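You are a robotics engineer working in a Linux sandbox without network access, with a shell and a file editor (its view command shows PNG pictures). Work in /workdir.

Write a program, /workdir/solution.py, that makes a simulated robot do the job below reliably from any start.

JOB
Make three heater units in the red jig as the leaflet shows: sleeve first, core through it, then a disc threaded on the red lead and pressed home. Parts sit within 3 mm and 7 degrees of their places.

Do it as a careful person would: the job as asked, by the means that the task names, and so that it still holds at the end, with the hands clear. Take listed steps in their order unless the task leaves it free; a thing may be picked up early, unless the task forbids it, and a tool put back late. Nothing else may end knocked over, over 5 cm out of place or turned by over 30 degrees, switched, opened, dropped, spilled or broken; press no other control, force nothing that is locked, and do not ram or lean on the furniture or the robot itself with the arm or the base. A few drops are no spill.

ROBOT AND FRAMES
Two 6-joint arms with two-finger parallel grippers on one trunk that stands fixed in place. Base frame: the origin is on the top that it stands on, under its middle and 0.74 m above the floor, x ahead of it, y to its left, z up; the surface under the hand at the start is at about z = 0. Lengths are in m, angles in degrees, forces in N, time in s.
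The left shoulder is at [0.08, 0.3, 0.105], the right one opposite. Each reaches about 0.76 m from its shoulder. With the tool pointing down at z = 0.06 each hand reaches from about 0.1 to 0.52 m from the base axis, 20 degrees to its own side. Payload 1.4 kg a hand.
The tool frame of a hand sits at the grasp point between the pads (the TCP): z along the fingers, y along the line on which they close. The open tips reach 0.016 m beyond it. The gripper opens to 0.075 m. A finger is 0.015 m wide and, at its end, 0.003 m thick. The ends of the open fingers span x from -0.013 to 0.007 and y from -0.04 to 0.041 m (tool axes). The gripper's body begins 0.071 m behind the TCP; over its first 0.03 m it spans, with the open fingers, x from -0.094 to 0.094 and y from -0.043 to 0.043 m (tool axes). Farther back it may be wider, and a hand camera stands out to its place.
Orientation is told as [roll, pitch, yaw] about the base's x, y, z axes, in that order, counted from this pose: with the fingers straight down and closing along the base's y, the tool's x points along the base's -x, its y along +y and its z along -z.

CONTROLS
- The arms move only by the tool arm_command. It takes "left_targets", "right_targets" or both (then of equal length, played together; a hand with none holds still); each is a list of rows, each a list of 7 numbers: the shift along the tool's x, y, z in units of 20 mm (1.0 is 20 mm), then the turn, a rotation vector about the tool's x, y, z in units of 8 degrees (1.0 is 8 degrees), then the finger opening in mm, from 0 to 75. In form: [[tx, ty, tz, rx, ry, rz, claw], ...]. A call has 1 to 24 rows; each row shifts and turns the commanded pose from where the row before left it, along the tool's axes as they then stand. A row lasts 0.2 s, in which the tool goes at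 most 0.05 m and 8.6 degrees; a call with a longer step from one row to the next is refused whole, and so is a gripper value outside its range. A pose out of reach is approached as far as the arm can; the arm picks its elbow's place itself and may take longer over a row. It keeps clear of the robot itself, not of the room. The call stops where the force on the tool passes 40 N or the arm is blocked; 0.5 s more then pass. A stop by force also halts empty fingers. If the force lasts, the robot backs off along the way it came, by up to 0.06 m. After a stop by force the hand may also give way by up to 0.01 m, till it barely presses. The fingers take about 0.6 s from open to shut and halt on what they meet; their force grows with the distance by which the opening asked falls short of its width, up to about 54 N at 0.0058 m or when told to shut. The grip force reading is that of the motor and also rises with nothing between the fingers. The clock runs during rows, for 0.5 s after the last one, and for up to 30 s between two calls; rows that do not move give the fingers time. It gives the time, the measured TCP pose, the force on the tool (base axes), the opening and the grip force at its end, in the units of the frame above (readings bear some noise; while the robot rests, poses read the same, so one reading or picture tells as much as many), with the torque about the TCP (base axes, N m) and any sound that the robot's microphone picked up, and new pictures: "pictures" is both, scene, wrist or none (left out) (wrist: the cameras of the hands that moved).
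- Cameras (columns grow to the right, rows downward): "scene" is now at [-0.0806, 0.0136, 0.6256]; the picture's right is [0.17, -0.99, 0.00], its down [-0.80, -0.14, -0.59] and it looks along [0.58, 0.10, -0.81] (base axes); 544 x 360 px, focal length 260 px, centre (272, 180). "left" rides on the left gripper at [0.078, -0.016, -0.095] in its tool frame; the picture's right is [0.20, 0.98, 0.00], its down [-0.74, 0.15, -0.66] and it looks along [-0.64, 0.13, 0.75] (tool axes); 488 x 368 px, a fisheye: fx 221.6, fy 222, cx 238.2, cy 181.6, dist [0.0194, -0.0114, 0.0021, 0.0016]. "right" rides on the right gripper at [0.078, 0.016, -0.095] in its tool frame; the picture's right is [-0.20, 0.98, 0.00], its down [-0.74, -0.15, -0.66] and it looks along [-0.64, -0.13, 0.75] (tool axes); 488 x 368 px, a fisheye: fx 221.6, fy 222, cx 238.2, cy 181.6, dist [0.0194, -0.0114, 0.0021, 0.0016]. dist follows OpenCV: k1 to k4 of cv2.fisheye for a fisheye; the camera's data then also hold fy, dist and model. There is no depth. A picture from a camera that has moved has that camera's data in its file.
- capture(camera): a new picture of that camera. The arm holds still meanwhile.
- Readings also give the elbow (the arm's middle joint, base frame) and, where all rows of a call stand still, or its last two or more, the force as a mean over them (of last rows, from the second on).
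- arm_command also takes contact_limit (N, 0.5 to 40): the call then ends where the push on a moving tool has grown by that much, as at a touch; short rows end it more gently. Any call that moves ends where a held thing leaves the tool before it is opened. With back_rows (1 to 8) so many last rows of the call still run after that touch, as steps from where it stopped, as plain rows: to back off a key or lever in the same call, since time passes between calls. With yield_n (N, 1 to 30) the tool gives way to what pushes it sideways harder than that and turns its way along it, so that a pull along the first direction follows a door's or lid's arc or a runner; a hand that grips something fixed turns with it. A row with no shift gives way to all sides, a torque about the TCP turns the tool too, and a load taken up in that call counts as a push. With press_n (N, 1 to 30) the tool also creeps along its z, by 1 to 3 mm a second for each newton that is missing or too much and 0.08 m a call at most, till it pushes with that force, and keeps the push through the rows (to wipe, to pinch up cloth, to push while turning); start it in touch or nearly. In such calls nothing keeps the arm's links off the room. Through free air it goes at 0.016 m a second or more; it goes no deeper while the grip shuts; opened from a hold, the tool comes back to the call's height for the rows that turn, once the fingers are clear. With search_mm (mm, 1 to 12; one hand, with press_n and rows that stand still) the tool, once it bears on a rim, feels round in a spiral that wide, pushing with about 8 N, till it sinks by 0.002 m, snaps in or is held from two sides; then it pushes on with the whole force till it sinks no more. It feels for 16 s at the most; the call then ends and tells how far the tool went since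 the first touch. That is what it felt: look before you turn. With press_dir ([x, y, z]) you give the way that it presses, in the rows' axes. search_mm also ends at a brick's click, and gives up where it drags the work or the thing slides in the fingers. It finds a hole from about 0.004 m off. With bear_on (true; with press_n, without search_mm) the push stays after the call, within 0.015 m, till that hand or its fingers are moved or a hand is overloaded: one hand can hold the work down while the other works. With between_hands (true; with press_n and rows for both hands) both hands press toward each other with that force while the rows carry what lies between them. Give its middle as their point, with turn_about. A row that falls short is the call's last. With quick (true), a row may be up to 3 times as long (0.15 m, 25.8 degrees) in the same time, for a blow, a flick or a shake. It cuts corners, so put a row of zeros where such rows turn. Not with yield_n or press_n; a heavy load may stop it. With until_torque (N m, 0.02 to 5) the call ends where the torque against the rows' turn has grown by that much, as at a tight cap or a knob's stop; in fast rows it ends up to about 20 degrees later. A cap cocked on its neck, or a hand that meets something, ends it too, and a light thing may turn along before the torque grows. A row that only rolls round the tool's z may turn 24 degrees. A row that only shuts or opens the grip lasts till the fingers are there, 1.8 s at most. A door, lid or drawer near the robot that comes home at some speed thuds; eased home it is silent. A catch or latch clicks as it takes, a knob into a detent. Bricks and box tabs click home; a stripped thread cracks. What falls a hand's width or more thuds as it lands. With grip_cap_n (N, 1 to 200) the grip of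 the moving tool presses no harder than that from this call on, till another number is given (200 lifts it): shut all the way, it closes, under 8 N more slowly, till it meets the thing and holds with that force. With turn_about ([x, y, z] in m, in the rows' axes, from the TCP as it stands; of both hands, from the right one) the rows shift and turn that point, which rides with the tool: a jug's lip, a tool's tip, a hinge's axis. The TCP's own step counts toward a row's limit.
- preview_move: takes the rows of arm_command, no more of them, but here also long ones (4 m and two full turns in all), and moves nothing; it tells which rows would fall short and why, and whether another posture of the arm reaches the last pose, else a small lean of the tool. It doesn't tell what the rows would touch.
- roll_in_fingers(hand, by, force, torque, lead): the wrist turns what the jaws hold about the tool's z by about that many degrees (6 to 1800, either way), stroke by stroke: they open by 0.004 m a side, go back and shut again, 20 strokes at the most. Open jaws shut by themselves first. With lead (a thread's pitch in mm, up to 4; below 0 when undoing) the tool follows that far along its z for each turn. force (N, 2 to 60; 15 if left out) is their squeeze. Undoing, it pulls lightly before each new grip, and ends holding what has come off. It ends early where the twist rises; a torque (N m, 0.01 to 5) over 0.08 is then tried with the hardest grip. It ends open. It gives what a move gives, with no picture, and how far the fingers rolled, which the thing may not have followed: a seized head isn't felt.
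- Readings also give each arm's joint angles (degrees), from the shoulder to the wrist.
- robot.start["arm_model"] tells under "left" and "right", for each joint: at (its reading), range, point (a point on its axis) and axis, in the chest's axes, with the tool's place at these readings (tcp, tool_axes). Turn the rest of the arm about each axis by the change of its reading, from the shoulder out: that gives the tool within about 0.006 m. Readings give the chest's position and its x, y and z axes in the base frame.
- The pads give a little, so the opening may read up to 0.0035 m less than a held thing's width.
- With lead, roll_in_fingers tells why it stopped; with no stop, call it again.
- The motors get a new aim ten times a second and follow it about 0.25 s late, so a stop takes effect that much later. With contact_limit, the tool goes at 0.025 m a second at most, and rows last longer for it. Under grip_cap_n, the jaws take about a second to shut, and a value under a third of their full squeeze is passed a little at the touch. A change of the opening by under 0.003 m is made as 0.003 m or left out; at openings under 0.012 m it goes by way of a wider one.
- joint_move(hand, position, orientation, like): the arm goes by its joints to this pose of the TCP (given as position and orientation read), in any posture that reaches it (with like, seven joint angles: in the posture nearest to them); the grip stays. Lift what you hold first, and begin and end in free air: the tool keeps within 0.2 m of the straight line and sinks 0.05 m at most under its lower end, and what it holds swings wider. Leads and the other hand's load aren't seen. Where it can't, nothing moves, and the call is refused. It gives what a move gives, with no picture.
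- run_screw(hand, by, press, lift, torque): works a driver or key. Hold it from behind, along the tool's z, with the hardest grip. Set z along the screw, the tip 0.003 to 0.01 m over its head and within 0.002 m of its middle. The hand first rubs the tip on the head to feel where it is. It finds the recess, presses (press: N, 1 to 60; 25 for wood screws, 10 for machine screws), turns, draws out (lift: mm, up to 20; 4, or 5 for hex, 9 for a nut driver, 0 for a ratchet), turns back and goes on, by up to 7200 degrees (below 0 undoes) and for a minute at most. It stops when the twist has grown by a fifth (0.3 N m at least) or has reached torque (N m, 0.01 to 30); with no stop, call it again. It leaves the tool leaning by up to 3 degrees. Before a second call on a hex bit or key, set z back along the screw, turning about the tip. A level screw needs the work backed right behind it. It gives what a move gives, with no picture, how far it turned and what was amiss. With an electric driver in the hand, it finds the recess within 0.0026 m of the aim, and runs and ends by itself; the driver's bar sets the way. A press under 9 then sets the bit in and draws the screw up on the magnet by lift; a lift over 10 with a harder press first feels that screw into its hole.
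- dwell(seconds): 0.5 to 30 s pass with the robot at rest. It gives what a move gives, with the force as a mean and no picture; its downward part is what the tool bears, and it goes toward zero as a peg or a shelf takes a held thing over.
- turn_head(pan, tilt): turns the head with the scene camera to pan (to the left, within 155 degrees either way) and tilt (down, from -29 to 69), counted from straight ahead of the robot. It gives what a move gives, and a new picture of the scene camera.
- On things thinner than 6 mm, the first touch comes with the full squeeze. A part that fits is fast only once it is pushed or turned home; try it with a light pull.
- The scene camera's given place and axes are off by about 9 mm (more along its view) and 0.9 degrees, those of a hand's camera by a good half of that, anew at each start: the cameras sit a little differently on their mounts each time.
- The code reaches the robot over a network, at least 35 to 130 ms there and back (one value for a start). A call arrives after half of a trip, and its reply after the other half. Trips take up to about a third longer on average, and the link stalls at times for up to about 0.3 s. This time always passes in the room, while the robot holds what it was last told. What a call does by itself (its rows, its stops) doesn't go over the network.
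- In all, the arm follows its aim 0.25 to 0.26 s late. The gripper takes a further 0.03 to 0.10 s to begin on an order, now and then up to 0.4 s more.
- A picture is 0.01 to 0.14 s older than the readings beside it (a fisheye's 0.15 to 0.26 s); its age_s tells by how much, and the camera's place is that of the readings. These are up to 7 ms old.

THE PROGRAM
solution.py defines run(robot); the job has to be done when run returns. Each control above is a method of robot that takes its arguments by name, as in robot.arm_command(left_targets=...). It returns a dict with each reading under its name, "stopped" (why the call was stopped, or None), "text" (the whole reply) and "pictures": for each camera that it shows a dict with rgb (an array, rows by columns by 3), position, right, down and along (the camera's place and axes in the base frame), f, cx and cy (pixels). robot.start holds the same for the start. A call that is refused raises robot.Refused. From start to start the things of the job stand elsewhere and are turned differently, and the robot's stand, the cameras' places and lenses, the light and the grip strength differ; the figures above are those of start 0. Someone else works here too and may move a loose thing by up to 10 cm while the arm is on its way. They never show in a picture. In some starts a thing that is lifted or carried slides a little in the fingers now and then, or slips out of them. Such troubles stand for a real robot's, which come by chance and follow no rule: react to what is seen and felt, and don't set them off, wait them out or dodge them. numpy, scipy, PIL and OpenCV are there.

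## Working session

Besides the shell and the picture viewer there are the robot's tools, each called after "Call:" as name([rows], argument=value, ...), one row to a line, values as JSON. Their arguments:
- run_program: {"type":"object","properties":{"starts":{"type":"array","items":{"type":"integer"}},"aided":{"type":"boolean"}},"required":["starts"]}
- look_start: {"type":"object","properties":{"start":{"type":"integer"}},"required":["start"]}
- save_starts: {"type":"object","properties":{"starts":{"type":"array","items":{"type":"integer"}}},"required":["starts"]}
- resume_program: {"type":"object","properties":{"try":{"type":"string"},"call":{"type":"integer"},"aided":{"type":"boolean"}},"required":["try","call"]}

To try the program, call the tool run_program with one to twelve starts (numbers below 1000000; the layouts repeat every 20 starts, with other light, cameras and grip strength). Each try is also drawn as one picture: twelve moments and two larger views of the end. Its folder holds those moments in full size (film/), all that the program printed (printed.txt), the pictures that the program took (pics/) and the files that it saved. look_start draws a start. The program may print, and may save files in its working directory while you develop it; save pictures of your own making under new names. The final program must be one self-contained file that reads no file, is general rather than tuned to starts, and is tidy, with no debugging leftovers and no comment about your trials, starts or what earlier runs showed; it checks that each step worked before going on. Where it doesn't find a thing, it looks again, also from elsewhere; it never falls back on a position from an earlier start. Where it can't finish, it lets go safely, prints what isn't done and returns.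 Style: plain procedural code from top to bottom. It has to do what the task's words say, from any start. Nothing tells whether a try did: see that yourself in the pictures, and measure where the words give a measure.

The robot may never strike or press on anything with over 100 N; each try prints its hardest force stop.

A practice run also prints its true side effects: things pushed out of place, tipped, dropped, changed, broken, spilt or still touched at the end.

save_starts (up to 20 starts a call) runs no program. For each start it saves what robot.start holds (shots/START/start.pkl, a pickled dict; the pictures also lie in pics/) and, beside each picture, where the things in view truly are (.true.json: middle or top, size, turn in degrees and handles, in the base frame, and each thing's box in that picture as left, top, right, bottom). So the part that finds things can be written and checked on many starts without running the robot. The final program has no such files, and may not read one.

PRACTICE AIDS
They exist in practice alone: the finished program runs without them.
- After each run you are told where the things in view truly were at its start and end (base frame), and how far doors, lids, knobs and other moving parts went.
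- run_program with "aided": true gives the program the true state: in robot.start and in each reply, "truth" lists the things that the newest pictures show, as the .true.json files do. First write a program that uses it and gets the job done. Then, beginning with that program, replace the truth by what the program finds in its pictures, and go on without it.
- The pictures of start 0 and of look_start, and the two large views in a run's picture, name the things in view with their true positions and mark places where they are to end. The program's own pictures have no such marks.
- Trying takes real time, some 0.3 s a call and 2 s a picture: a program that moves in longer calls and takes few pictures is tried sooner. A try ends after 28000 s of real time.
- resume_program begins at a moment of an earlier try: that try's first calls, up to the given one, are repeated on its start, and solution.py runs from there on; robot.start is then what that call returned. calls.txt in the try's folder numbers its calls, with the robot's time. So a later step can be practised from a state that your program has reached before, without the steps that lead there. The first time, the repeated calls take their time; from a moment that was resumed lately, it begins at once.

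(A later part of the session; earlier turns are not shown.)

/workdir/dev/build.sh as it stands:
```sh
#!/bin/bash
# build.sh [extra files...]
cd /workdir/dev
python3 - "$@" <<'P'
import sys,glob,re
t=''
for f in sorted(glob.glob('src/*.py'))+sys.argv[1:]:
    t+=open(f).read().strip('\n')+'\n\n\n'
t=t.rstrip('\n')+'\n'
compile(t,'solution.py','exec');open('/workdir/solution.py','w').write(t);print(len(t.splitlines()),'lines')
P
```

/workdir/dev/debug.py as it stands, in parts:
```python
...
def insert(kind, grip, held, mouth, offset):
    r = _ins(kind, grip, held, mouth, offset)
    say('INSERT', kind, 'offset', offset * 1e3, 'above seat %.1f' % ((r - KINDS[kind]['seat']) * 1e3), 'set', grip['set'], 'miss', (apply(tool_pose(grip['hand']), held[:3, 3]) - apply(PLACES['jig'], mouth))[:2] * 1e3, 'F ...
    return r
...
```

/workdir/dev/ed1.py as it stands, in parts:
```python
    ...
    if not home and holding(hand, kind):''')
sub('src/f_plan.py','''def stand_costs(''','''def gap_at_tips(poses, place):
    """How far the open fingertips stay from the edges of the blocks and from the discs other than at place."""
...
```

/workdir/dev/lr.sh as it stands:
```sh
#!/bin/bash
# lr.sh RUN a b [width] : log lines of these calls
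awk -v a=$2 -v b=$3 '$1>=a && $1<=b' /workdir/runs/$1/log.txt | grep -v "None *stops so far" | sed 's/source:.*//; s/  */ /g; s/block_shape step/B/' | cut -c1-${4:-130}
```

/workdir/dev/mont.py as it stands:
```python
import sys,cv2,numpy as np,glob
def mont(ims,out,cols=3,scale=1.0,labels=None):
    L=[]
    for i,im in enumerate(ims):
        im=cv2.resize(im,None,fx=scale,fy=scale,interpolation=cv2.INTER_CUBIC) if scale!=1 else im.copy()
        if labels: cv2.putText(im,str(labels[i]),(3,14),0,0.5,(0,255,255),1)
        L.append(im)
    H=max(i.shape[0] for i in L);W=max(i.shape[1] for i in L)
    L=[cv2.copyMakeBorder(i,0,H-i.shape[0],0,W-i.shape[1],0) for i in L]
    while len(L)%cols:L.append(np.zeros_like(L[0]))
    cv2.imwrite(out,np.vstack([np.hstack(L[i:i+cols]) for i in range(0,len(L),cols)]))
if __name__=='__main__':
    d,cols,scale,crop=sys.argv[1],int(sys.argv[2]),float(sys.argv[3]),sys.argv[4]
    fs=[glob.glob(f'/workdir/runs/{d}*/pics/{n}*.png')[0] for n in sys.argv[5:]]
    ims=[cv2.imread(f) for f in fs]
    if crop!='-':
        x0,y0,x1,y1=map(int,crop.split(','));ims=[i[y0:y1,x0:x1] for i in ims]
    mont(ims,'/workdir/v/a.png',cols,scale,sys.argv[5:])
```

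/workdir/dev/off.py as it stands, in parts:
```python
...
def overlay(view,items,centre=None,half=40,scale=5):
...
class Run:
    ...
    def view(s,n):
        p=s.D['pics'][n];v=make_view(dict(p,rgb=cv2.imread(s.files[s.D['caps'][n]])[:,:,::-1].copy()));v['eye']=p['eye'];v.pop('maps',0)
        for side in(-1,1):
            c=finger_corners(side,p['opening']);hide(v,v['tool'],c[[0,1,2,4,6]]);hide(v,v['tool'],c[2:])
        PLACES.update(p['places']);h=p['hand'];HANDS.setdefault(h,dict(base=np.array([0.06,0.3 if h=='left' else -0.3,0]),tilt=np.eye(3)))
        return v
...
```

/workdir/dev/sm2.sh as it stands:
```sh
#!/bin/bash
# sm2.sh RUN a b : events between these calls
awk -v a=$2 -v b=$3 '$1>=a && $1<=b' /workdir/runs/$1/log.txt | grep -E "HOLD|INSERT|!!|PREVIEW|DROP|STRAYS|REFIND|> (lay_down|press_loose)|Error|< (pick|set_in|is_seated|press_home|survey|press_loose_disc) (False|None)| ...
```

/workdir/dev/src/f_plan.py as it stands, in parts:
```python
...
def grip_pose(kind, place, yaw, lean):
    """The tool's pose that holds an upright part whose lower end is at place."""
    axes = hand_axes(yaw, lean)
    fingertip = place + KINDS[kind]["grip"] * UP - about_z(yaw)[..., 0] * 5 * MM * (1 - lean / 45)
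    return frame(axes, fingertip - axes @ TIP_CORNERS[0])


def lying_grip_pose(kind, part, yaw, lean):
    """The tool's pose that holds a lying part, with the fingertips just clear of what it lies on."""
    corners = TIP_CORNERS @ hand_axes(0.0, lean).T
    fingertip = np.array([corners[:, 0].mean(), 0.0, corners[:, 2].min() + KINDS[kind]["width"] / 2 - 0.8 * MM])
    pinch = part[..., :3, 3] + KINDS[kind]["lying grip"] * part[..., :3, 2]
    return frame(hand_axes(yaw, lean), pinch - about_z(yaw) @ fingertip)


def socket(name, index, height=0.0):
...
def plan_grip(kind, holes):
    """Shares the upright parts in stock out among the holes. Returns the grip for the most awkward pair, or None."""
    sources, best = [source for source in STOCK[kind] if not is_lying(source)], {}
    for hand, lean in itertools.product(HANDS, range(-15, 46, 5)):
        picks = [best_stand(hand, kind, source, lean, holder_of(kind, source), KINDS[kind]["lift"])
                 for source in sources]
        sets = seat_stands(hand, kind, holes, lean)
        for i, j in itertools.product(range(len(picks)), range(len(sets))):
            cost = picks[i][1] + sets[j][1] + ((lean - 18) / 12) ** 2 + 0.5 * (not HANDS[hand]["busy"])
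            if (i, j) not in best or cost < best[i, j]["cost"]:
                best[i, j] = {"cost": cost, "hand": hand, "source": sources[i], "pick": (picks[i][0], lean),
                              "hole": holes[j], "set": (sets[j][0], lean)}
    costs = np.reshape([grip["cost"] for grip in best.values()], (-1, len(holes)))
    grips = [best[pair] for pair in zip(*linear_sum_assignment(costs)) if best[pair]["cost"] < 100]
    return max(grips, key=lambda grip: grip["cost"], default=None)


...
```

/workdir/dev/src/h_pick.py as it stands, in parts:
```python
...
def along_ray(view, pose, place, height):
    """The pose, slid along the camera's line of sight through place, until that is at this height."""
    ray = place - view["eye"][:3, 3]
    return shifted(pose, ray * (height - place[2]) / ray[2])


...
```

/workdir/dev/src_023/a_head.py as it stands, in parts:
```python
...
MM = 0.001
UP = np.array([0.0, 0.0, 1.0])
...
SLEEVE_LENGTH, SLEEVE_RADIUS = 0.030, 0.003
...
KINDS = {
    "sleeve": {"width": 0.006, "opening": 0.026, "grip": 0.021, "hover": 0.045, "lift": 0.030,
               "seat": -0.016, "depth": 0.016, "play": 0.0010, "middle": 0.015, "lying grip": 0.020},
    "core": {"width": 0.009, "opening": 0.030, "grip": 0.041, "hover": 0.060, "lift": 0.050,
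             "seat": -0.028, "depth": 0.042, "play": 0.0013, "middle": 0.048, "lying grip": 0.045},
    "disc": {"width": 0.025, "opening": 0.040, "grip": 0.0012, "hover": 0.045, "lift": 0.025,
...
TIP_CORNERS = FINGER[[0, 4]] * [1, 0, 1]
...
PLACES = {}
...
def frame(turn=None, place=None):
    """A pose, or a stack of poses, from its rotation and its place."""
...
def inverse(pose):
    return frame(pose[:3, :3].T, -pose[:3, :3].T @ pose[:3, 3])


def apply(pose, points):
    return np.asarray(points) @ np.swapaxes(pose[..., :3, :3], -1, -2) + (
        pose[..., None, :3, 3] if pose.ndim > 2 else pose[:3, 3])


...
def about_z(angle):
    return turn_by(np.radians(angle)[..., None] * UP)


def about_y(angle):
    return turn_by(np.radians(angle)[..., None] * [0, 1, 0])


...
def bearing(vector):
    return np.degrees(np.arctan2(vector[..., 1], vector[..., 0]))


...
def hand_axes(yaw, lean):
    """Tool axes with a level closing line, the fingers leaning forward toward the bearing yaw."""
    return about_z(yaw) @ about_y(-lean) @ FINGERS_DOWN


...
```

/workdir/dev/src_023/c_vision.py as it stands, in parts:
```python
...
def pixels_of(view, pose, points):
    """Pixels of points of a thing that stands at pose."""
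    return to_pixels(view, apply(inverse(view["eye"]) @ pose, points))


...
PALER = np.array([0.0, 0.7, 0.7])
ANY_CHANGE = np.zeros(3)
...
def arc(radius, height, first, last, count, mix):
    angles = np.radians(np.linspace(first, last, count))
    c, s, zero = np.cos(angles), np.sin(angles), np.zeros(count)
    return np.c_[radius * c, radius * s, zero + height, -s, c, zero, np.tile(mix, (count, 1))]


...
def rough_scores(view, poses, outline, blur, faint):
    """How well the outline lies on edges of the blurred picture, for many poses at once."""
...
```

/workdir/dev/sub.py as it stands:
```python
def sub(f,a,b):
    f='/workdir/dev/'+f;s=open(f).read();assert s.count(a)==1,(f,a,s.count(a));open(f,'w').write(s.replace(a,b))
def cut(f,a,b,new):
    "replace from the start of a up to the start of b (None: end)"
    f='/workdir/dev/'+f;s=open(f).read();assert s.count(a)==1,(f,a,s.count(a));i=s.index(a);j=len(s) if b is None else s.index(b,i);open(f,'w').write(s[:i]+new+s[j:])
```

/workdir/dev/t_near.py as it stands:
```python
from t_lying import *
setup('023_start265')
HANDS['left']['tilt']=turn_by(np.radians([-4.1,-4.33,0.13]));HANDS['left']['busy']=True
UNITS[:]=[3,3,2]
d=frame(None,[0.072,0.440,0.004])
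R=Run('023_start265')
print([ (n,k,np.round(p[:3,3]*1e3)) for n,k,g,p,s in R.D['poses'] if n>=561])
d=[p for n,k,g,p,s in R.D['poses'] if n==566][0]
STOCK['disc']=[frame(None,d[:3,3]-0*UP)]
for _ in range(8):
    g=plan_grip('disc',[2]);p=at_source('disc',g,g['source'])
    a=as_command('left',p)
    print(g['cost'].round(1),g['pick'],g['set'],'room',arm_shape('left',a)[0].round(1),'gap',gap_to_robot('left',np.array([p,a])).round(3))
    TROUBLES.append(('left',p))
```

```bash
cd /workdir/dev; python - <<'EOF'
from sub import *
cut('src/f_plan.py','    axes = hand_axes(yaw, lean)\n    fingertip = place','def lying_grip_pose','''    corners = TIP_CORNERS @ hand_axes(0.0, lean).T
    pinch = np.array([corners[0, 0] + 5 * MM * (1 - lean / 45), 0.0, corners[:, 2].min() - KINDS[kind]["grip"]])
    return frame(hand_axes(yaw, lean), place - about_z(yaw) @ pinch)


''')
sub('src/f_plan.py','range(-15, 46, 5)','range(-30, 46, 5)')
EOF
python t_near.py; python - <<'EOF'
import sys;sys.path.insert(0,'/workdir/dev')
from off import *
def old(kind, place, yaw, lean):
    axes = hand_axes(yaw, lean)
    fingertip = place + KINDS[kind]["grip"] * UP - about_z(yaw)[..., 0] * 5 * MM * (1 - lean / 45)
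    return frame(axes, fingertip - axes @ TIP_CORNERS[0])
for lean in (-30,0,20,48): print(np.abs(old('disc',np.ones(3),np.array([10.,70]),lean)-grip_pose('disc',np.ones(3),np.array([10.,70]),lean)).max())
EOF
./build.sh debug.py
```

```text
[(561, 'disc', array([ 77., 512.,  -0.])), (564, 'disc', array([ 77., 512.,  -0.])), (566, 'disc', array([ 72., 426.,   3.]))]
37.2 (np.float64(90.0), -10) (np.float64(10.00469381546118), -10) room 27.8 gap [-0.01 -0.01]
42.6 (np.float64(80.0), -20) (np.float64(-149.99530618453883), -20) room 22.4 gap [-0.01 -0.01]
47.7 (np.float64(70.0), -10) (np.float64(10.00469381546118), -10) room 27.8 gap [-0.01 -0.01]
49.8 (np.float64(100.0), -20) (np.float64(-149.99530618453883), -20) room 22.9 gap [-0.01 -0.01]
53.9 (np.float64(70.0), -25) (np.float64(-149.99530618453883), -25) room 19.8 gap [-0. -0.]
57.1 (np.float64(100.0), -25) (np.float64(-149.99530618453883), -25) room 20.2 gap [-0.01 -0.01]
60.1 (np.float64(70.0), -10) (np.float64(10.00469381546118), -10) room 27.8 gap [-0.01 -0.01]
61.8 (np.float64(110.0), -15) (np.float64(20.00469381546118), -15) room 25.8 gap [-0.01 -0.01]
0.004664359353944825
0.0
2.220446049250313e-16
1.1102230246251565e-16
1718 lines
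```

Call:
run_program(starts=[265,415,143,25,35,1305,1315,1303], aided=true)

```text
start 265: the program ran to its end; ended at 639 s after 676 calls; force stops 0; side effects: none; picture: runs/025_start265/film.png
truly, at the start (base frame, m): large core middle [0.365, 0.132, 0.047], turned -107.0 degrees; large core middle [0.354, 0.081, 0.047], turned -98.0 degrees; large core middle [0.347, 0.029, 0.047], turned -89.0 degrees; leaflet middle [0.52, 0.219, 0.133], turned -89.0 degrees; small carton middle [0.557, -0.17, 0.04], turned -93.0 degrees; core holder middle [0.355, 0.08, 0.013], turned -100.0 degrees; shallow disc tray middle [0.102, 0.504, 0.008], turned -91.0 degrees; small carton middle [0.547, 0.65, 0.05], turned -86.0 degrees; sleeve holder middle [0.103, 0.012, 0.008], turned -102.0 degrees
truly, at the end (base frame, m): large sleeve middle [0.177, 0.175, 0.031], turned -91.0 degrees; large core middle [0.177, 0.176, 0.046], turned -91.0 degrees; large sleeve middle [0.177, 0.285, 0.031], turned -15.0 degrees; large core middle [0.178, 0.231, 0.047], turned -80.0 degrees; large sleeve middle [0.177, 0.23, 0.031], turned -123.0 degrees; large core middle [0.178, 0.285, 0.046], turned -60.0 degrees; large disc middle [0.178, 0.231, 0.061], turned 166.0 degrees; large disc middle [0.179, 0.286, 0.061], turned -153.0 degrees; large disc middle [0.177, 0.177, 0.061], turned -163.0 degrees; shallow disc tray middle [0.102, 0.504, 0.008], turned -91.0 degrees; yellow tray middle [0.127, -0.685, 0.013], turned -90.0 degrees; small carton middle [0.557, -0.17, 0.04], turned -93.0 degrees; small carton middle [0.547, 0.65, 0.05], turned -86.0 degrees; packet middle [0.177, -0.835, 0.015], turned -76.0 degrees
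Unit 1 is done.
Unit 2 is done.
Unit 3 is done.
calls 626 time 639.3 cpu 42

start 415: the program ran to its end; ended at 617 s after 627 calls; force stops 0; side effects: none; picture: runs/025_start415/film.png
truly, at the start (base frame, m): large core middle [0.255, 0.12, 0.047], turned -101.0 degrees; large core middle [0.249, 0.069, 0.047], turned -92.0 degrees; large core middle [0.247, 0.017, 0.047], turned -83.0 degrees; leaflet middle [0.482, 0.179, 0.133], turned -99.0 degrees; small carton middle [0.557, -0.17, 0.04], turned -93.0 degrees; core holder middle [0.25, 0.068, 0.013], turned -94.0 degrees; shallow disc tray middle [0.171, 0.529, 0.008], turned -64.0 degrees; small carton middle [0.547, 0.65, 0.05], turned -86.0 degrees; sleeve holder middle [0.107, -0.012, 0.008], turned -104.0 degrees
truly, at the end (base frame, m): large sleeve middle [0.177, 0.23, 0.031], turned -45.0 degrees; large core middle [0.176, 0.176, 0.046], turned -91.0 degrees; large sleeve middle [0.177, 0.285, 0.031], turned -26.0 degrees; large core middle [0.176, 0.231, 0.046], turned -90.0 degrees; large sleeve middle [0.177, 0.175, 0.031], turned 0.0 degrees; large core middle [0.177, 0.284, 0.047], turned 20.0 degrees; large disc middle [0.178, 0.283, 0.061], turned -124.0 degrees; large disc middle [0.175, 0.177, 0.061], turned -124.0 degrees; large disc middle [0.175, 0.232, 0.061], turned -124.0 degrees; shallow disc tray middle [0.171, 0.529, 0.008], turned -64.0 degrees; yellow tray middle [0.127, -0.685, 0.013], turned -90.0 degrees; small carton middle [0.557, -0.17, 0.04], turned -93.0 degrees; small carton middle [0.547, 0.65, 0.05], turned -86.0 degrees; packet middle [0.177, -0.835, 0.015], turned -76.0 degrees
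Unit 1 is done.
Unit 2 is done.
Unit 3 is done.
calls 580 time 617.1 cpu 38

start 143: the program ran to its end; ended at 681 s after 653 calls; force stops 0; side effects: none; picture: runs/025_start143/film.png
truly, at the start (base frame, m): large core middle [0.375, 0.111, 0.047], turned -122.0 degrees; large core middle [0.351, 0.065, 0.047], turned -113.0 degrees; large core middle [0.331, 0.017, 0.047], turned -104.0 degrees; large disc middle [0.236, 0.41, 0.008], turned -117.0 degrees; large disc middle [0.244, 0.34, 0.008], turned -117.0 degrees; large disc middle [0.314, 0.359, 0.008], turned -117.0 degrees; shallow disc tray middle [0.263, 0.365, 0.008], turned -115.0 degrees; leaflet middle [0.531, 0.153, 0.133], turned -89.0 degrees; small carton middle [0.557, -0.22, 0.04], turned -93.0 degrees; core holder middle [0.352, 0.064, 0.013], turned -115.0 degrees; small carton middle [0.547, 0.6, 0.05], turned -86.0 degrees; sleeve holder middle [0.098, -0.108, 0.008], turned -86.0 degrees
truly, at the end (base frame, m): large sleeve middle [0.177, 0.235, 0.031], turned 9.0 degrees; large core middle [0.178, 0.236, 0.047], turned -81.0 degrees; large sleeve middle [0.177, 0.18, 0.031], turned 45.0 degrees; large core middle [0.176, 0.181, 0.046], turned -90.0 degrees; large sleeve middle [0.177, 0.125, 0.031], turned 42.0 degrees; large core middle [0.176, 0.126, 0.046], turned -90.0 degrees; large disc middle [0.176, 0.127, 0.061], turned -166.0 degrees; large disc middle [0.179, 0.236, 0.061], turned -98.0 degrees; large disc middle [0.175, 0.182, 0.061], turned -127.0 degrees; shallow disc tray middle [0.263, 0.365, 0.008], turned -115.0 degrees; small carton middle [0.557, -0.22, 0.04], turned -93.0 degrees; yellow tray middle [0.127, -0.735,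 0.013], turned -90.0 degrees; sleeve holder middle [0.098, -0.108, 0.008], turned -86.0 degrees; small carton middle [0.547, 0.6, 0.05], turned -86.0 degrees
Unit 1 is done.
Unit 2 is done.
Unit 3 is done.
calls 607 time 681.4 cpu 36

start 25: the program ran to its end; ended at 705 s after 676 calls; force stops 0; side effects: none; picture: runs/025_start25/film.png
truly, at the start (base frame, m): large core middle [0.365, 0.132, 0.047], turned -107.0 degrees; large core middle [0.354, 0.081, 0.047], turned -98.0 degrees; large core middle [0.347, 0.029, 0.047], turned -89.0 degrees; leaflet middle [0.52, 0.219, 0.133], turned -89.0 degrees; small carton middle [0.557, -0.17, 0.04], turned -93.0 degrees; core holder middle [0.355, 0.08, 0.013], turned -100.0 degrees; shallow disc tray middle [0.102, 0.504, 0.008], turned -91.0 degrees; small carton middle [0.547, 0.65, 0.05], turned -86.0 degrees; sleeve holder middle [0.103, 0.012, 0.008], turned -102.0 degrees
truly, at the end (base frame, m): large sleeve middle [0.177, 0.175, 0.031], turned -90.0 degrees; large core middle [0.178, 0.286, 0.046], turned -61.0 degrees; large sleeve middle [0.177, 0.23, 0.031], turned -37.0 degrees; large core middle [0.178, 0.23, 0.047], turned -80.0 degrees; large sleeve middle [0.177, 0.285, 0.031], turned -81.0 degrees; large core middle [0.178, 0.176, 0.046], turned -91.0 degrees; large disc middle [0.179, 0.287, 0.061], turned -153.0 degrees; large disc middle [0.178, 0.229, 0.061], turned -123.0 degrees; large disc middle [0.178, 0.177, 0.061], turned -163.0 degrees; shallow disc tray middle [0.102, 0.504, 0.008], turned -91.0 degrees; yellow tray middle [0.127, -0.685, 0.013], turned -90.0 degrees; small carton middle [0.557, -0.17, 0.04], turned -93.0 degrees; small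 carton middle [0.547, 0.65, 0.05], turned -86.0 degrees; packet middle [0.177, -0.835, 0.015], turned -76.0 degrees
Unit 1 is done.
Unit 2 is done.
Unit 3 is done.
calls 625 time 704.6 cpu 43

start 35: the program ran to its end; ended at 662 s after 653 calls; force stops 0; side effects: none; picture: runs/025_start35/film.png
truly, at the start (base frame, m): leaflet middle [0.482, 0.179, 0.133], turned -99.0 degrees; small carton middle [0.557, -0.17, 0.04], turned -93.0 degrees; core holder middle [0.25, 0.068, 0.013], turned -94.0 degrees; shallow disc tray middle [0.171, 0.529, 0.008], turned -64.0 degrees; small carton middle [0.547, 0.65, 0.05], turned -86.0 degrees; sleeve holder middle [0.107, -0.012, 0.008], turned -104.0 degrees
truly, at the end (base frame, m): large sleeve middle [0.177, 0.175, 0.031], turned -90.0 degrees; large core middle [0.176, 0.176, 0.046], turned -91.0 degrees; large sleeve middle [0.177, 0.23, 0.031], turned -46.0 degrees; large core middle [0.176, 0.231, 0.046], turned -91.0 degrees; large sleeve middle [0.177, 0.285, 0.031], turned 20.0 degrees; large core middle [0.178, 0.286, 0.046], turned 19.0 degrees; large disc middle [0.179, 0.287, 0.061], turned -123.0 degrees; large disc middle [0.175, 0.177, 0.061], turned -124.0 degrees; large disc middle [0.175, 0.232, 0.061], turned -123.0 degrees; shallow disc tray middle [0.171, 0.529, 0.008], turned -64.0 degrees; yellow tray middle [0.127, -0.685, 0.013], turned -90.0 degrees; small carton middle [0.557, -0.17, 0.04], turned -93.0 degrees; small carton middle [0.547, 0.65, 0.05], turned -86.0 degrees; packet middle [0.177, -0.835, 0.015], turned -76.0 degrees
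Unit 1 is done.
Unit 2 is done.
Unit 3 is done.
calls 607 time 661.7 cpu 37

start 1305: the program ran to its end; ended at 880 s after 935 calls; force stops 0; side effects: none; picture: runs/025_start1305/film.png
truly, at the start (base frame, m): large core middle [0.365, 0.132, 0.047], turned -107.0 degrees; large core middle [0.354, 0.081, 0.047], turned -98.0 degrees; large core middle [0.347, 0.029, 0.047], turned -89.0 degrees; leaflet middle [0.52, 0.219, 0.133], turned -89.0 degrees; small carton middle [0.557, -0.17, 0.04], turned -93.0 degrees; core holder middle [0.355, 0.08, 0.013], turned -100.0 degrees; shallow disc tray middle [0.102, 0.504, 0.008], turned -91.0 degrees; small carton middle [0.547, 0.65, 0.05], turned -86.0 degrees; sleeve holder middle [0.103, 0.012, 0.008], turned -102.0 degrees
truly, at the end (base frame, m): large sleeve middle [0.177, 0.175, 0.031], turned -90.0 degrees; large core middle [0.177, 0.286, 0.047], turned -61.0 degrees; large sleeve middle [0.177, 0.285, 0.031], turned -30.0 degrees; large core middle [0.178, 0.231, 0.046], turned -84.0 degrees; large sleeve middle [0.177, 0.23, 0.031], turned -105.0 degrees; large core middle [0.178, 0.176, 0.047], turned -90.0 degrees; large disc middle [0.178, 0.176, 0.061], turned 166.0 degrees; large disc middle [0.178, 0.287, 0.061], turned -94.0 degrees; large disc middle [0.178, 0.232, 0.061], turned -153.0 degrees; shallow disc tray middle [0.102, 0.504, 0.008], turned -91.0 degrees; yellow tray middle [0.127, -0.685, 0.013], turned -90.0 degrees; small carton middle [0.557, -0.17, 0.04], turned -93.0 degrees; small carton middle [0.547, 0.65, 0.05], turned -86.0 degrees; packet middle [0.177, -0.835, 0.015], turned -76.0 degrees
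Unit 1 is done.
Unit 2 is done.
Unit 3 is done.
calls 884 time 880.3 cpu 45

start 1315: the program ran to its end; ended at 840 s after 843 calls; force stops 0; side effects: none; picture: runs/025_start1315/film.png
truly, at the start (base frame, m): large core middle [0.255, 0.12, 0.047], turned -101.0 degrees; leaflet middle [0.482, 0.179, 0.133], turned -99.0 degrees; small carton middle [0.557, -0.17, 0.04], turned -93.0 degrees; core holder middle [0.25, 0.068, 0.013], turned -94.0 degrees; shallow disc tray middle [0.171, 0.529, 0.008], turned -64.0 degrees; small carton middle [0.547, 0.65, 0.05], turned -86.0 degrees; sleeve holder middle [0.107, -0.012, 0.008], turned -104.0 degrees
truly, at the end (base frame, m): large sleeve middle [0.177, 0.175, 0.031], turned -90.0 degrees; large core middle [0.178, 0.23, 0.047], turned -91.0 degrees; large sleeve middle [0.177, 0.23, 0.031], turned -45.0 degrees; large core middle [0.176, 0.174, 0.046], turned -91.0 degrees; large sleeve middle [0.177, 0.202, 0.034], turned 16.0 degrees; large core middle [0.178, 0.286, 0.047], turned 19.0 degrees; large disc middle [0.178, 0.286, 0.061], turned -123.0 degrees; large disc middle [0.178, 0.23, 0.061], turned -124.0 degrees; large disc middle [0.175, 0.174, 0.061], turned -125.0 degrees; shallow disc tray middle [0.171, 0.529, 0.008], turned -64.0 degrees; yellow tray middle [0.127, -0.685, 0.013], turned -90.0 degrees; small carton middle [0.557, -0.17, 0.04], turned -93.0 degrees; small carton middle [0.547, 0.65, 0.05], turned -86.0 degrees; packet middle [0.177, -0.835, 0.015], turned -76.0 degrees
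Unit 1 is done.
Unit 2 is done.
Unit 3 is done.
calls 792 time 840.4 cpu 46

start 1303: the program ran to its end; ended at 676 s after 645 calls; force stops 0; side effects: none; picture: runs/025_start1303/film.png
truly, at the start (base frame, m): large core middle [0.375, 0.111, 0.047], turned -122.0 degrees; large core middle [0.351, 0.065, 0.047], turned -113.0 degrees; large core middle [0.331, 0.017, 0.047], turned -104.0 degrees; large disc middle [0.236, 0.41, 0.008], turned -117.0 degrees; large disc middle [0.244, 0.34, 0.008], turned -117.0 degrees; large disc middle [0.314, 0.359, 0.008], turned -117.0 degrees; shallow disc tray middle [0.263, 0.365, 0.008], turned -115.0 degrees; leaflet middle [0.531, 0.153, 0.133], turned -89.0 degrees; small carton middle [0.557, -0.22, 0.04], turned -93.0 degrees; core holder middle [0.352, 0.064, 0.013], turned -115.0 degrees; small carton middle [0.547, 0.6, 0.05], turned -86.0 degrees; sleeve holder middle [0.098, -0.108, 0.008], turned -86.0 degrees
truly, at the end (base frame, m): large sleeve middle [0.177, 0.235, 0.031], turned 0.0 degrees; large core middle [0.178, 0.125, 0.047], turned -90.0 degrees; large sleeve middle [0.177, 0.125, 0.031], turned 45.0 degrees; large core middle [0.178, 0.181, 0.047], turned -90.0 degrees; large sleeve middle [0.177, 0.18, 0.031], turned 45.0 degrees; large core middle [0.178, 0.235, 0.047], turned -90.0 degrees; large disc middle [0.179, 0.236, 0.061], turned -166.0 degrees; large disc middle [0.179, 0.181, 0.061], turned -87.0 degrees; large disc middle [0.179, 0.125, 0.061], turned -127.0 degrees; shallow disc tray middle [0.263, 0.365, 0.008], turned -115.0 degrees; small carton middle [0.557, -0.22, 0.04], turned -93.0 degrees; yellow tray middle [0.127, -0.735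, 0.013], turned -90.0 degrees; sleeve holder middle [0.098, -0.108, 0.008], turned -86.0 degrees; small carton middle [0.547, 0.6, 0.05], turned -86.0 degrees
Unit 1 is done.
Unit 2 is done.
Unit 3 is done.
calls 599 time 675.6 cpu 37
```

```bash
cd /workdir/dev; N=40 W=150 ./sm2.sh 025_start1315 0 500; echo; N=50 W=150 ./sm2.sh 025_start1305 0 900 | grep -v "heard: snap"
```

```text
27 < grip {cost:7.9 hand:left pick:[-91.7 -5] hole:0 set:[22.5 -5]}
64 HOLD sleeve d [-0.0 0.0 0.6 ] [0. 6.5 0. ] mouth [-55. 0. 0.] true [181. 272.] z32 tilt 2
84 INSERT sleeve above seat 8.0 set [22.5 -5] miss [0.5 0.05] F [2.9 0.5 17.3] true [175. 284.] z24 tilt 8
96 HOLD sleeve d [-0.3 0.1 -0.05] [-0. 0. -0.] mouth [-55. 0. 0.] true [179. 272.] z31 tilt 8
115 INSERT sleeve above seat 8.3 set [22.5 -5] miss [0.2 0.23] F [2.2 0.7 12.6] true [175. 285.] z24 tilt 8
127 HOLD sleeve d [-0.1 -0. 0.07] [-0. -0. 0.] mouth [-55. 0. -0.] true [179. 272.] z31 tilt 7
146 INSERT sleeve offset [-0.9 -0.3 0. ] above seat 8.4 set [22.5 -5] miss [0.0 0.1 ] F [2. 0.8 13.8] true [175. 285.] z24 tilt 8
158 HOLD sleeve d [-0.0 -0.0 0.03] [-0. -0. -0.] mouth [-55. 0. 0.] true [179. 272.] z31 tilt 7
175 INSERT sleeve offset [0.9 0.3 0. ] above seat 7.8 set [22.5 -5] miss [0.1 0.25] F [1.9 -0.3 12.6] true [176. 285.] z24 tilt 7
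188 HOLD sleeve d [-0.0 0.0 -0.01] [0. 0. 0.] mouth [-55. 0. 0.] true [179. 272.] z31 tilt 7
206 INSERT sleeve offset [-0.3 0.9 0. ] above seat 8.2 set [22.5 -5] miss [0.1 -0.03] F [2.1 1.1 13.4] true [176. 284.] z24 tilt 7
219 HOLD sleeve d [0.1 -0.0 -0.03] [0. 0. 0.] mouth [-55. 0. 0.] true [179. 272.] z31 tilt 7
236 INSERT sleeve offset [0.3 -0.9 0. ] above seat 8.1 set [22.5 -5] miss [0.2 0.09] F [1.9 0.5 7.8] true [176. 284.] z24 tilt 7
248 HOLD sleeve d [-0.1 0.0 -0. ] [0. 0. -0.] mouth [-55. 0. 0.] true [179. 272.] z31 tilt 7
262 INSERT sleeve offset [-1.8 -0.7 0. ] above seat 15.6 set [22.5 -5] miss [-2.2 -1.36] F [0.7 -0.4 9. ] true [173. 283.] z31 tilt 7
276 HOLD sleeve d [-0.0 0.0 0.03] [0. 0. -0.] mouth [-55. -0. 0.] true [178. 273.] z31 tilt 7
294 INSERT sleeve offset [1.8 0.7 0. ] above seat 7.3 set [22.5 -5] miss [0.0 0.27] F [0.3 -0.2 12.3] true [176. 285.] z23 tilt 7
295 < set_in False
295 LAY
316 < grip {cost:4.4 hand:left pick:[-61.7 0] hole:1 set:[-7.3 0]}
344 HOLD sleeve d [-0.4 0.0 1.06] [0. -0. 0.] mouth [0. 0. 0.] true [177. 244.] z32 tilt 1
369 INSERT sleeve above seat -1.2 set [-7.3 0] miss [-0.1 -0.34] F [0.8 -1.1 16.1] true [177. 230.] z16 tilt 1
373 < grip {cost:1.4 hand:left pick:[-51.7 20] hole:2 set:[-17.5 20]}
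399 HOLD sleeve d [-2.9 -0.0 2.22] [0. 0. 0.] mouth [55. 0. 0.] true [179. 189.] z32 tilt 0
420 INSERT sleeve above seat -1.1 set [-17.5 20] miss [0.8 -0.5] F [-2.9 1.6 13.4] true [177. 175.] z16 tilt 0
424 PREVIEW left hand would fall short: row 16 (row 16: the arm would meet the robot's body; short by 0.0 m and 0.0 degrees; no clear posture reaches 
424 < grip {cost:16.5 hand:left pick:[-75.5 10] hole:0 set:[22.2 10]}
453 HOLD core d [-0.8 -0.0 0.51] [-0. -0. 0.] mouth [-55. 0. 14.] true [180. 273.] z31 tilt 2
483 INSERT core above seat -0.7 set [22.2 10] miss [-1.0 -0.07] F [-0.2 -0.5 13.1] true [176. 285.] z4 tilt 2
487 < grip {cost:1.7 hand:left pick:[0.6 25] hole:2 set:[2.4 25]}

27 < grip {cost:10.4 hand:left pick:[21.5 0] hole:1 set:[9.6 0]}
54 HOLD sleeve d [-0.9 0.0 2.11] [-0. -0. -0.] mouth [0. 0. 0.] true [175. 244.] z32 tilt 0
75 INSERT sleeve above seat -1.1 set [9.6 0] miss [-0.4 -0.21] F [2.9 0. 13.9] true [177. 230.] z16 tilt 0
79 < grip {cost:7.1 hand:left pick:[-58.4 -5] hole:0 set:[29.3 -5]}
81 REFIND pic81 sleeve 15 [-33. -19.8 0. ] yaw 0.0 score 0.70
82 !! arm_command None left hand out of reach, approached as far as the arm can: row 6 (row 6: the arm would meet the robot's body; short by 0.0 m and
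88 REFIND pic88 sleeve 2 None
90 < grip {cost:4.7 hand:left pick:[-41.8 0] hole:0 set:[29.3 0]}
140 HOLD sleeve d [0.3 0.0 -0.28] [0. -0. 0.] mouth [-55. 0. 0.] true [183. 272.] z32 tilt 0
184 INSERT sleeve above seat -0.5 set [29.3 0] miss [0.1 -0.13] F [2.3 0.3 15.5] true [177. 285.] z16 tilt 0
188 < grip {cost:1.0 hand:left pick:[-31.8 20] hole:2 set:[-20.7 20]}
226 HOLD sleeve d [-1.8 -0.1 1.52] [-0. 0. -0.] mouth [55. 0. 0.] true [183. 190.] z32 tilt 1
263 INSERT sleeve above seat -1.0 set [-20.7 20] miss [0.2 -0.42] F [-1.1 1.5 14.5] true [177. 175.] z16 tilt 1
267 < grip {cost:6.3 hand:left pick:[-23.6 15] hole:0 set:[29.7 15]}
312 HOLD core d [-1.7 -0.1 0.87] [-0. 0. -0.] mouth [-54.6 0.5 14.03] true [181. 273.] z31 tilt 1
358 INSERT core above seat 0.1 set [29.7 15] miss [-0.1 0.79] F [-1.2 -1.1 10.3] true [177. 286.] z4 tilt 1
362 < grip {cost:3.1 hand:left pick:[-18.2 15] hole:1 set:[9.6 15]}
412 HOLD core d [0.1 -0.1 0.22] [-0. 0. -0.] mouth [0.0 0.1 14.01] true [175. 244.] z32 tilt 0
452 INSERT core above seat -1.1 set [9.6 15] miss [-0.5 -0.31] F [-0.4 0.2 14.7] true [177. 231.] z4 tilt 1
456 < grip {cost:1.6 hand:left pick:[-3.2 25] hole:2 set:[-0.2 25]}
485 HOLD core d [-4.1 -0.1 2.07] [-0. -0. 0.] mouth [55.3 0.3 14.04] true [176. 190.] z31 tilt 1
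527 INSERT core above seat -0.7 set [-0.2 25] miss [0.4 0.26] F [-1.7 0.1 10.1] true [178. 176.] z4 tilt 1
534 < grip {cost:1.5 hand:left pick:[69.9 20] hole:1 set:[10.0 20]}
575 HOLD disc d [0.8 0.0 -0.37] [-0.2 -1.6 0. ] true [176. 230.] z113 tilt 1
624 INSERT disc above seat -0.6 set [10.0 20] miss [-0.1 -0.03] F [-1.2 -1.6 9.5] true [178. 232.] z56 tilt 2
631 < grip {cost:6.1 hand:left pick:[30.0 5] hole:0 set:[30.0 5]}
683 HOLD disc d [0.8 0.0 -0.81] [-0.7 -2.1 0. ] true [176. 288.] z112 tilt 2
716 INSERT disc above seat 33.7 set [30.0 5] miss [-0.4 1.79] F [0.2 -0.6 6. ] true [177. 288.] z88 tilt 2
718 HOLD disc d [0.5 0.0 -0.64] [-0.1 0.1 -0. ] true [179. 292.] z116 tilt 3
766 INSERT disc above seat 1.9 set [30.0 5] miss [-0.6 1.24] F [0.9 -0.2 9.8] true [177. 286.] z57 tilt 2
771 < grip {cost:0.7 hand:left pick:[99.9 20] hole:2 set:[-0.1 20]}
828 HOLD disc d [0.7 0.1 -0.22] [0.6 -1.4 -0. ] true [175. 176.] z114 tilt 0
877 INSERT disc above seat -0.0 set [-0.1 20] miss [3.7 0.14] F [1.5 0.3 11.5] true [178. 174.] z57 tilt 2
```

```bash
cd /workdir/dev; ./lr.sh 025_start1315 60 64 170 | grep -v "\. left"; ./lr.sh 025_start1315 306 316 170 | grep -v "\. left"; ./lr.sh 025_start1315 436 453 170 | grep -v "\. left"; python show.py 025_start1315 4 4 45 63 84 316 441
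```

```text
 63 107.0 fit pic63 B [0.36 0.57 0.43] [-0.13 -0.28 -0.06] sh 0.98 seen 0.91 sw 0.38 sc 105
 63 107.0 fit pic63 end_shape step [-0. 0.06 0.5 ] [ 0.04 -0. -0. ] sh 0.97 seen 0.83 sw 0.41 sc 19
 64 108.9 HOLD sleeve d [-0.05 0.05 0.6 ] [0. 6.5 0. ] mouth [-55. 0. 0.] true [181. 272.] z32 tilt 2
310 328.3 > is_seated left sleeve 0
311 328.3 fit pic311 B [ 0.21 -0.85 -0.22] [ 0.11 0.07 -0.23] sh 0.98 seen 0.97 sw 0.39 sc 113
311 328.3 fit pic311 B [-1.68 1.25 -1.26] [ 0.11 0.08 -0.72] sh 0.98 seen 0.97 sw 0.39 sc 113
311 328.3 fit pic311 sleeve step [ 0.16 -0.04 -0. ] [-0.17 0.31 -0. ] sh 0.39 seen 1.00 sw 0.81 sc -1
313 333.9 fit pic313 B [ 5.63 4.35 -0. ] [-0.86 -0.21 0.17] sh 0.99 seen 0.60 sw 0.31 sc 70
313 333.9 fit pic313 B [11.35 -2.03 -1.24] [-0.85 -0.27 -0.56] sh 0.99 seen 0.60 sw 0.31 sc 70
313 333.9 fit pic313 sleeve step [ 1.3 0.14 -2.27] [0.08 1.65 0. ] sh 0.90 seen 1.00 sw 0.68 sc 17
316 340.9 fit pic316 B [-1.25 -1.49 -0.26] [0.12 0.23 0.24] sh 0.99 seen 0.89 sw 0.32 sc 106
316 340.9 fit pic316 B [ 0.84 0.42 -2.87] [ 0.13 0.24 -0.32] sh 0.99 seen 0.89 sw 0.32 sc 106
316 340.9 fit pic316 sleeve step [-0.96 0.35 -0.59] [-0.36 -1.01 0. ] sh 0.93 seen 1.00 sw 0.78 sc 20
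316 340.9 < is_seated True
316 340.9 > choose_grip sleeve [1 2]
316 340.9 < choose_grip {cost:4.476 hand:left 
316 340.9 > pick sleeve {cost:4.476 hand:left 
437 471.9 < pick <10.8 0.0 57.8|y180.0 z-8.7,-0.0>
437 471.9 > set_in core {cost:16.56 hand:left 
440 478.8 fit pic440 B [-2.67 5.88 -4.31] [1.27 1.41 0.19] sh 0.82 seen 1.00 sw 0.37 sc 103
440 478.8 fit pic440 B [ 3.28 3.61 -4.61] [ 1.28 1.39 -0.58] sh 0.82 seen 1.00 sw 0.37 sc 103
442 480.4 fit pic442 B [-0.03 0.48 0.08] [ 0.23 0.01 -0.09] sh 0.82 seen 1.00 sw 0.36 sc 105
442 480.4 fit pic442 B [ 2.08 2.37 -3.37] [ 0.24 0.02 -0.67] sh 0.82 seen 1.00 sw 0.35 sc 104
442 480.4 fit pic442 sleeve step [ 0.01 -0.12 -0. ] [ 0.11 -0.09 0. ] sh 0.22 seen 1.00 sw 0.78 sc -8
452 489.5 fit pic452 B [0.43 0.03 0.91] [ 0.05 -0.04 0.16] sh 0.89 seen 1.00 sw 0.11 sc 119
452 489.5 fit pic452 end_shape step [ 0. 0.09 -0.84] [ 0.04 0. -0. ] sh 0.97 seen 1.00 sw 0.14 sc 22
453 491.5 HOLD core d [-0.86 -0.03 0.51] [-0. -0. 0.] mouth [-55. 0. 14.] true [180. 273.] z31 tilt 2Traceback (most recent call last):
  File "/workdir/dev/show.py", line 12, in <module>
    im=cv2.imread(files[caps[n]]);fits=[f for f in D['fits'] if f[0]==n]
                        ~~~~^^^
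KeyError: 441
```

View /workdir/v/a.png

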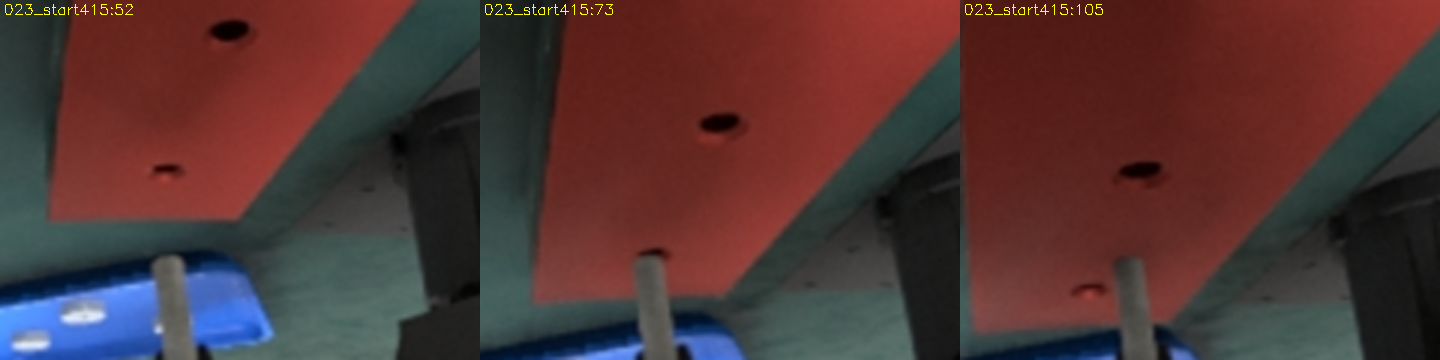

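```bash
cd /workdir/dev; python show.py 025_start1315 4 4 45 63 311 313 316
```

```text
(no output)
```

View /workdir/v/a.png

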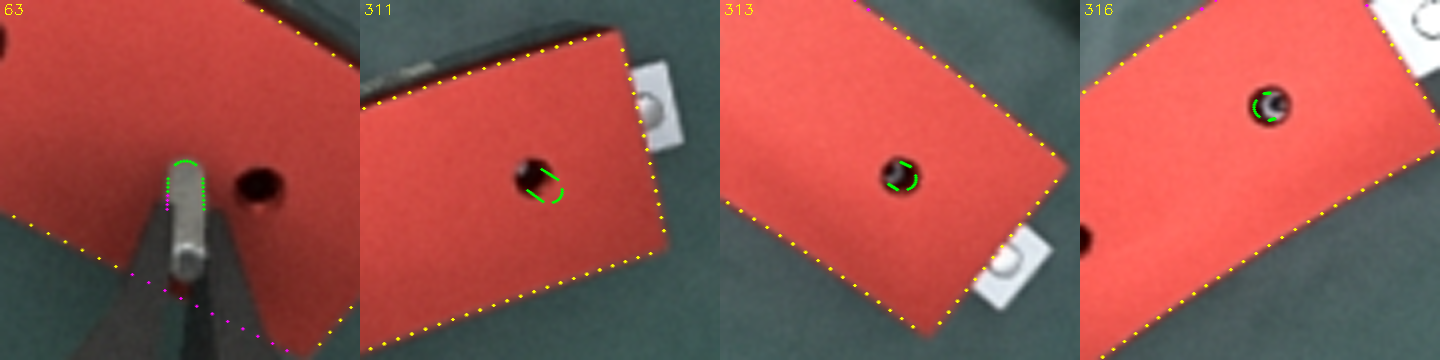

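```bash
cd /workdir/dev; cat > t_lean.py <<'EOF'
from t_over import *
import re
def raw(view,part,mixes):
    eye = apply(inverse(part), view["eye"][:3, 3]);out=[]
    for mix in mixes:
        outline = arc(SLEEVE_RADIUS, SLEEVE_LENGTH, bearing(eye) + 140, bearing(eye) + 220, 8, mix)
        angles = np.r_[0.0, np.arange(-30, 30.1, 0.5)]
        unmasked = dict(view, clear=np.ones_like(view["clear"]), slopes={})
        scores = rough_scores(unmasked, part @ frame(about_y(angles)), outline, 0.8, 4.0)
        k=np.argmax(scores - 0.02 * angles ** 2);out+=[angles[k],scores[k]]
    return out
rows=[];ims=[]
for r in sorted(d for d in os.listdir('/workdir/runs') if d[:3] in('023','025')):
    R=Run(r);L=open(R.d+'/log.txt').read().split('\n');first=True
    for i,l in enumerate(L):
        if '> set_in' in l: first=True
        if 'HOLD sleeve' in l and first:
            first=False
            m=re.search(r'pic(\d+) end_shape',L[i-2])
            if not m: continue
            n=int(m.group(1));v=R.view(n);seen=[p for k,kd,g,p,s in R.D['poses'] if k==n][-1];part=[g for k,kd,g,p,s in R.D['poses'] if k==n][-1]
            found=frame(part[:3,:3],along_ray(v,seen,seen[:3,3],PLACES['jig'][2,3]-0.3*MM)[:3,3])
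            lean=np.degrees(np.arccos(-v['tool'][2,2]))
            rows.append([lean,int(l.split('tilt')[1])]+raw(v,found,(-PALER,PALER,ANY_CHANGE)))
            ims.append(overlay(v,[(lambda v,e:arc(SLEEVE_RADIUS, SLEEVE_LENGTH, bearing(e) + 140, bearing(e) + 220, 4, PALER),found,(0,255,0))],pixels_of(v,found,[[0,0,.022]])[0],25,3))
rows=np.array(rows);o=np.argsort(rows[:,0]);np.set_printoptions(precision=1);print(rows[o][::2])
ims=[ims[k] for k in o];ims+=[0*ims[0]]*(-len(ims)%10)
cv2.imwrite('/workdir/v/a.png',np.vstack([np.hstack(ims[k:k+10]) for k in range(0,len(ims),10)]))
print(np.abs(rows[:,2::2]).max(0),(np.abs(rows[:,2::2])>4).sum(0))
EOF
python t_lean.py
```

```text
[[  0.1   1.   -4.    0.2  -7.5   6.1  -7.5   6.1]
 [  0.4   1.    1.5   1.1  -8.5   5.4  -8.5   5.4]
 [  0.5   1.   -2.5   2.4  -7.5   4.9   1.5   3.9]
 [  0.5   0.    5.    2.4  -8.    5.9  -8.    5.9]
 [  1.2   0.   -2.5   0.7  -7.5   4.9  -7.5   4.9]
 [  4.4   2.    6.5   3.6  -0.5   5.3  -0.5   5.1]
 [  9.5   1.    1.5   2.5  -7.    4.6  -7.    4.7]
 [ 11.1   1.   -3.    3.1  -8.5   5.3  -8.5   5.3]
 [ 14.8   1.    2.    3.8  -7.    3.9   0.    4.1]
 [ 16.5   2.    0.5   3.6  -8.    3.8   0.5   4.1]
 [ 19.2   0.   -0.5   5.5  -9.    4.8  -0.5   5.4]
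 [ 19.4   1.    0.5   4.2  -7.    5.7  -7.    5.7]
 [ 19.5   1.   -0.5   5.1  -8.5   4.8  -0.5   5. ]
 [ 19.6   1.    0.    4.1  -8.    4.9   0.    3.9]
 [ 19.7   0.    1.    4.2  -7.5   5.1   1.    4.1]
 [ 19.7   0.    0.5   3.8  -7.5   5.5  -7.5   5.4]
 [ 19.8   1.   -1.    2.9  -8.5   4.3  -1.5   3.7]
 [ 19.8   1.    3.    1.9  -6.    5.7  -6.    5.8]
 [ 19.8   1.    1.5   4.1  -7.    5.   -7.    5. ]
 [ 19.9   0.    0.5   4.3  -9.5   2.8   0.5   4.1]
 [ 19.9   0.    0.    4.   -8.    5.3  -8.    5.3]
 [ 20.    1.    1.    2.5  -7.5   4.8  -7.5   4.8]
 [ 20.1   1.    0.5   5.2  -7.    4.9   0.5   5. ]
 [ 20.2   1.    1.    2.2  -7.5   5.8  -7.5   5.9]
 [ 20.3   0.    0.    3.6  -7.5   5.9  -7.5   5.9]
 [ 20.3   1.   -1.    0.8  -6.5   6.   -6.5   6. ]
 [ 20.5   0.    0.5   3.8  -6.    5.7  -6.    5.7]
 [ 23.7   1.    0.5   5.   -7.5   5.1   0.5   4.8]
 [ 30.4   0.   -0.5   5.1 -10.    2.   -0.5   5.2]
 [ 45.    1.   -1.    3.7   0.5  -3.6   0.5   3.8]]
[ 6.5 10.   9. ] [ 2 56 29]
```

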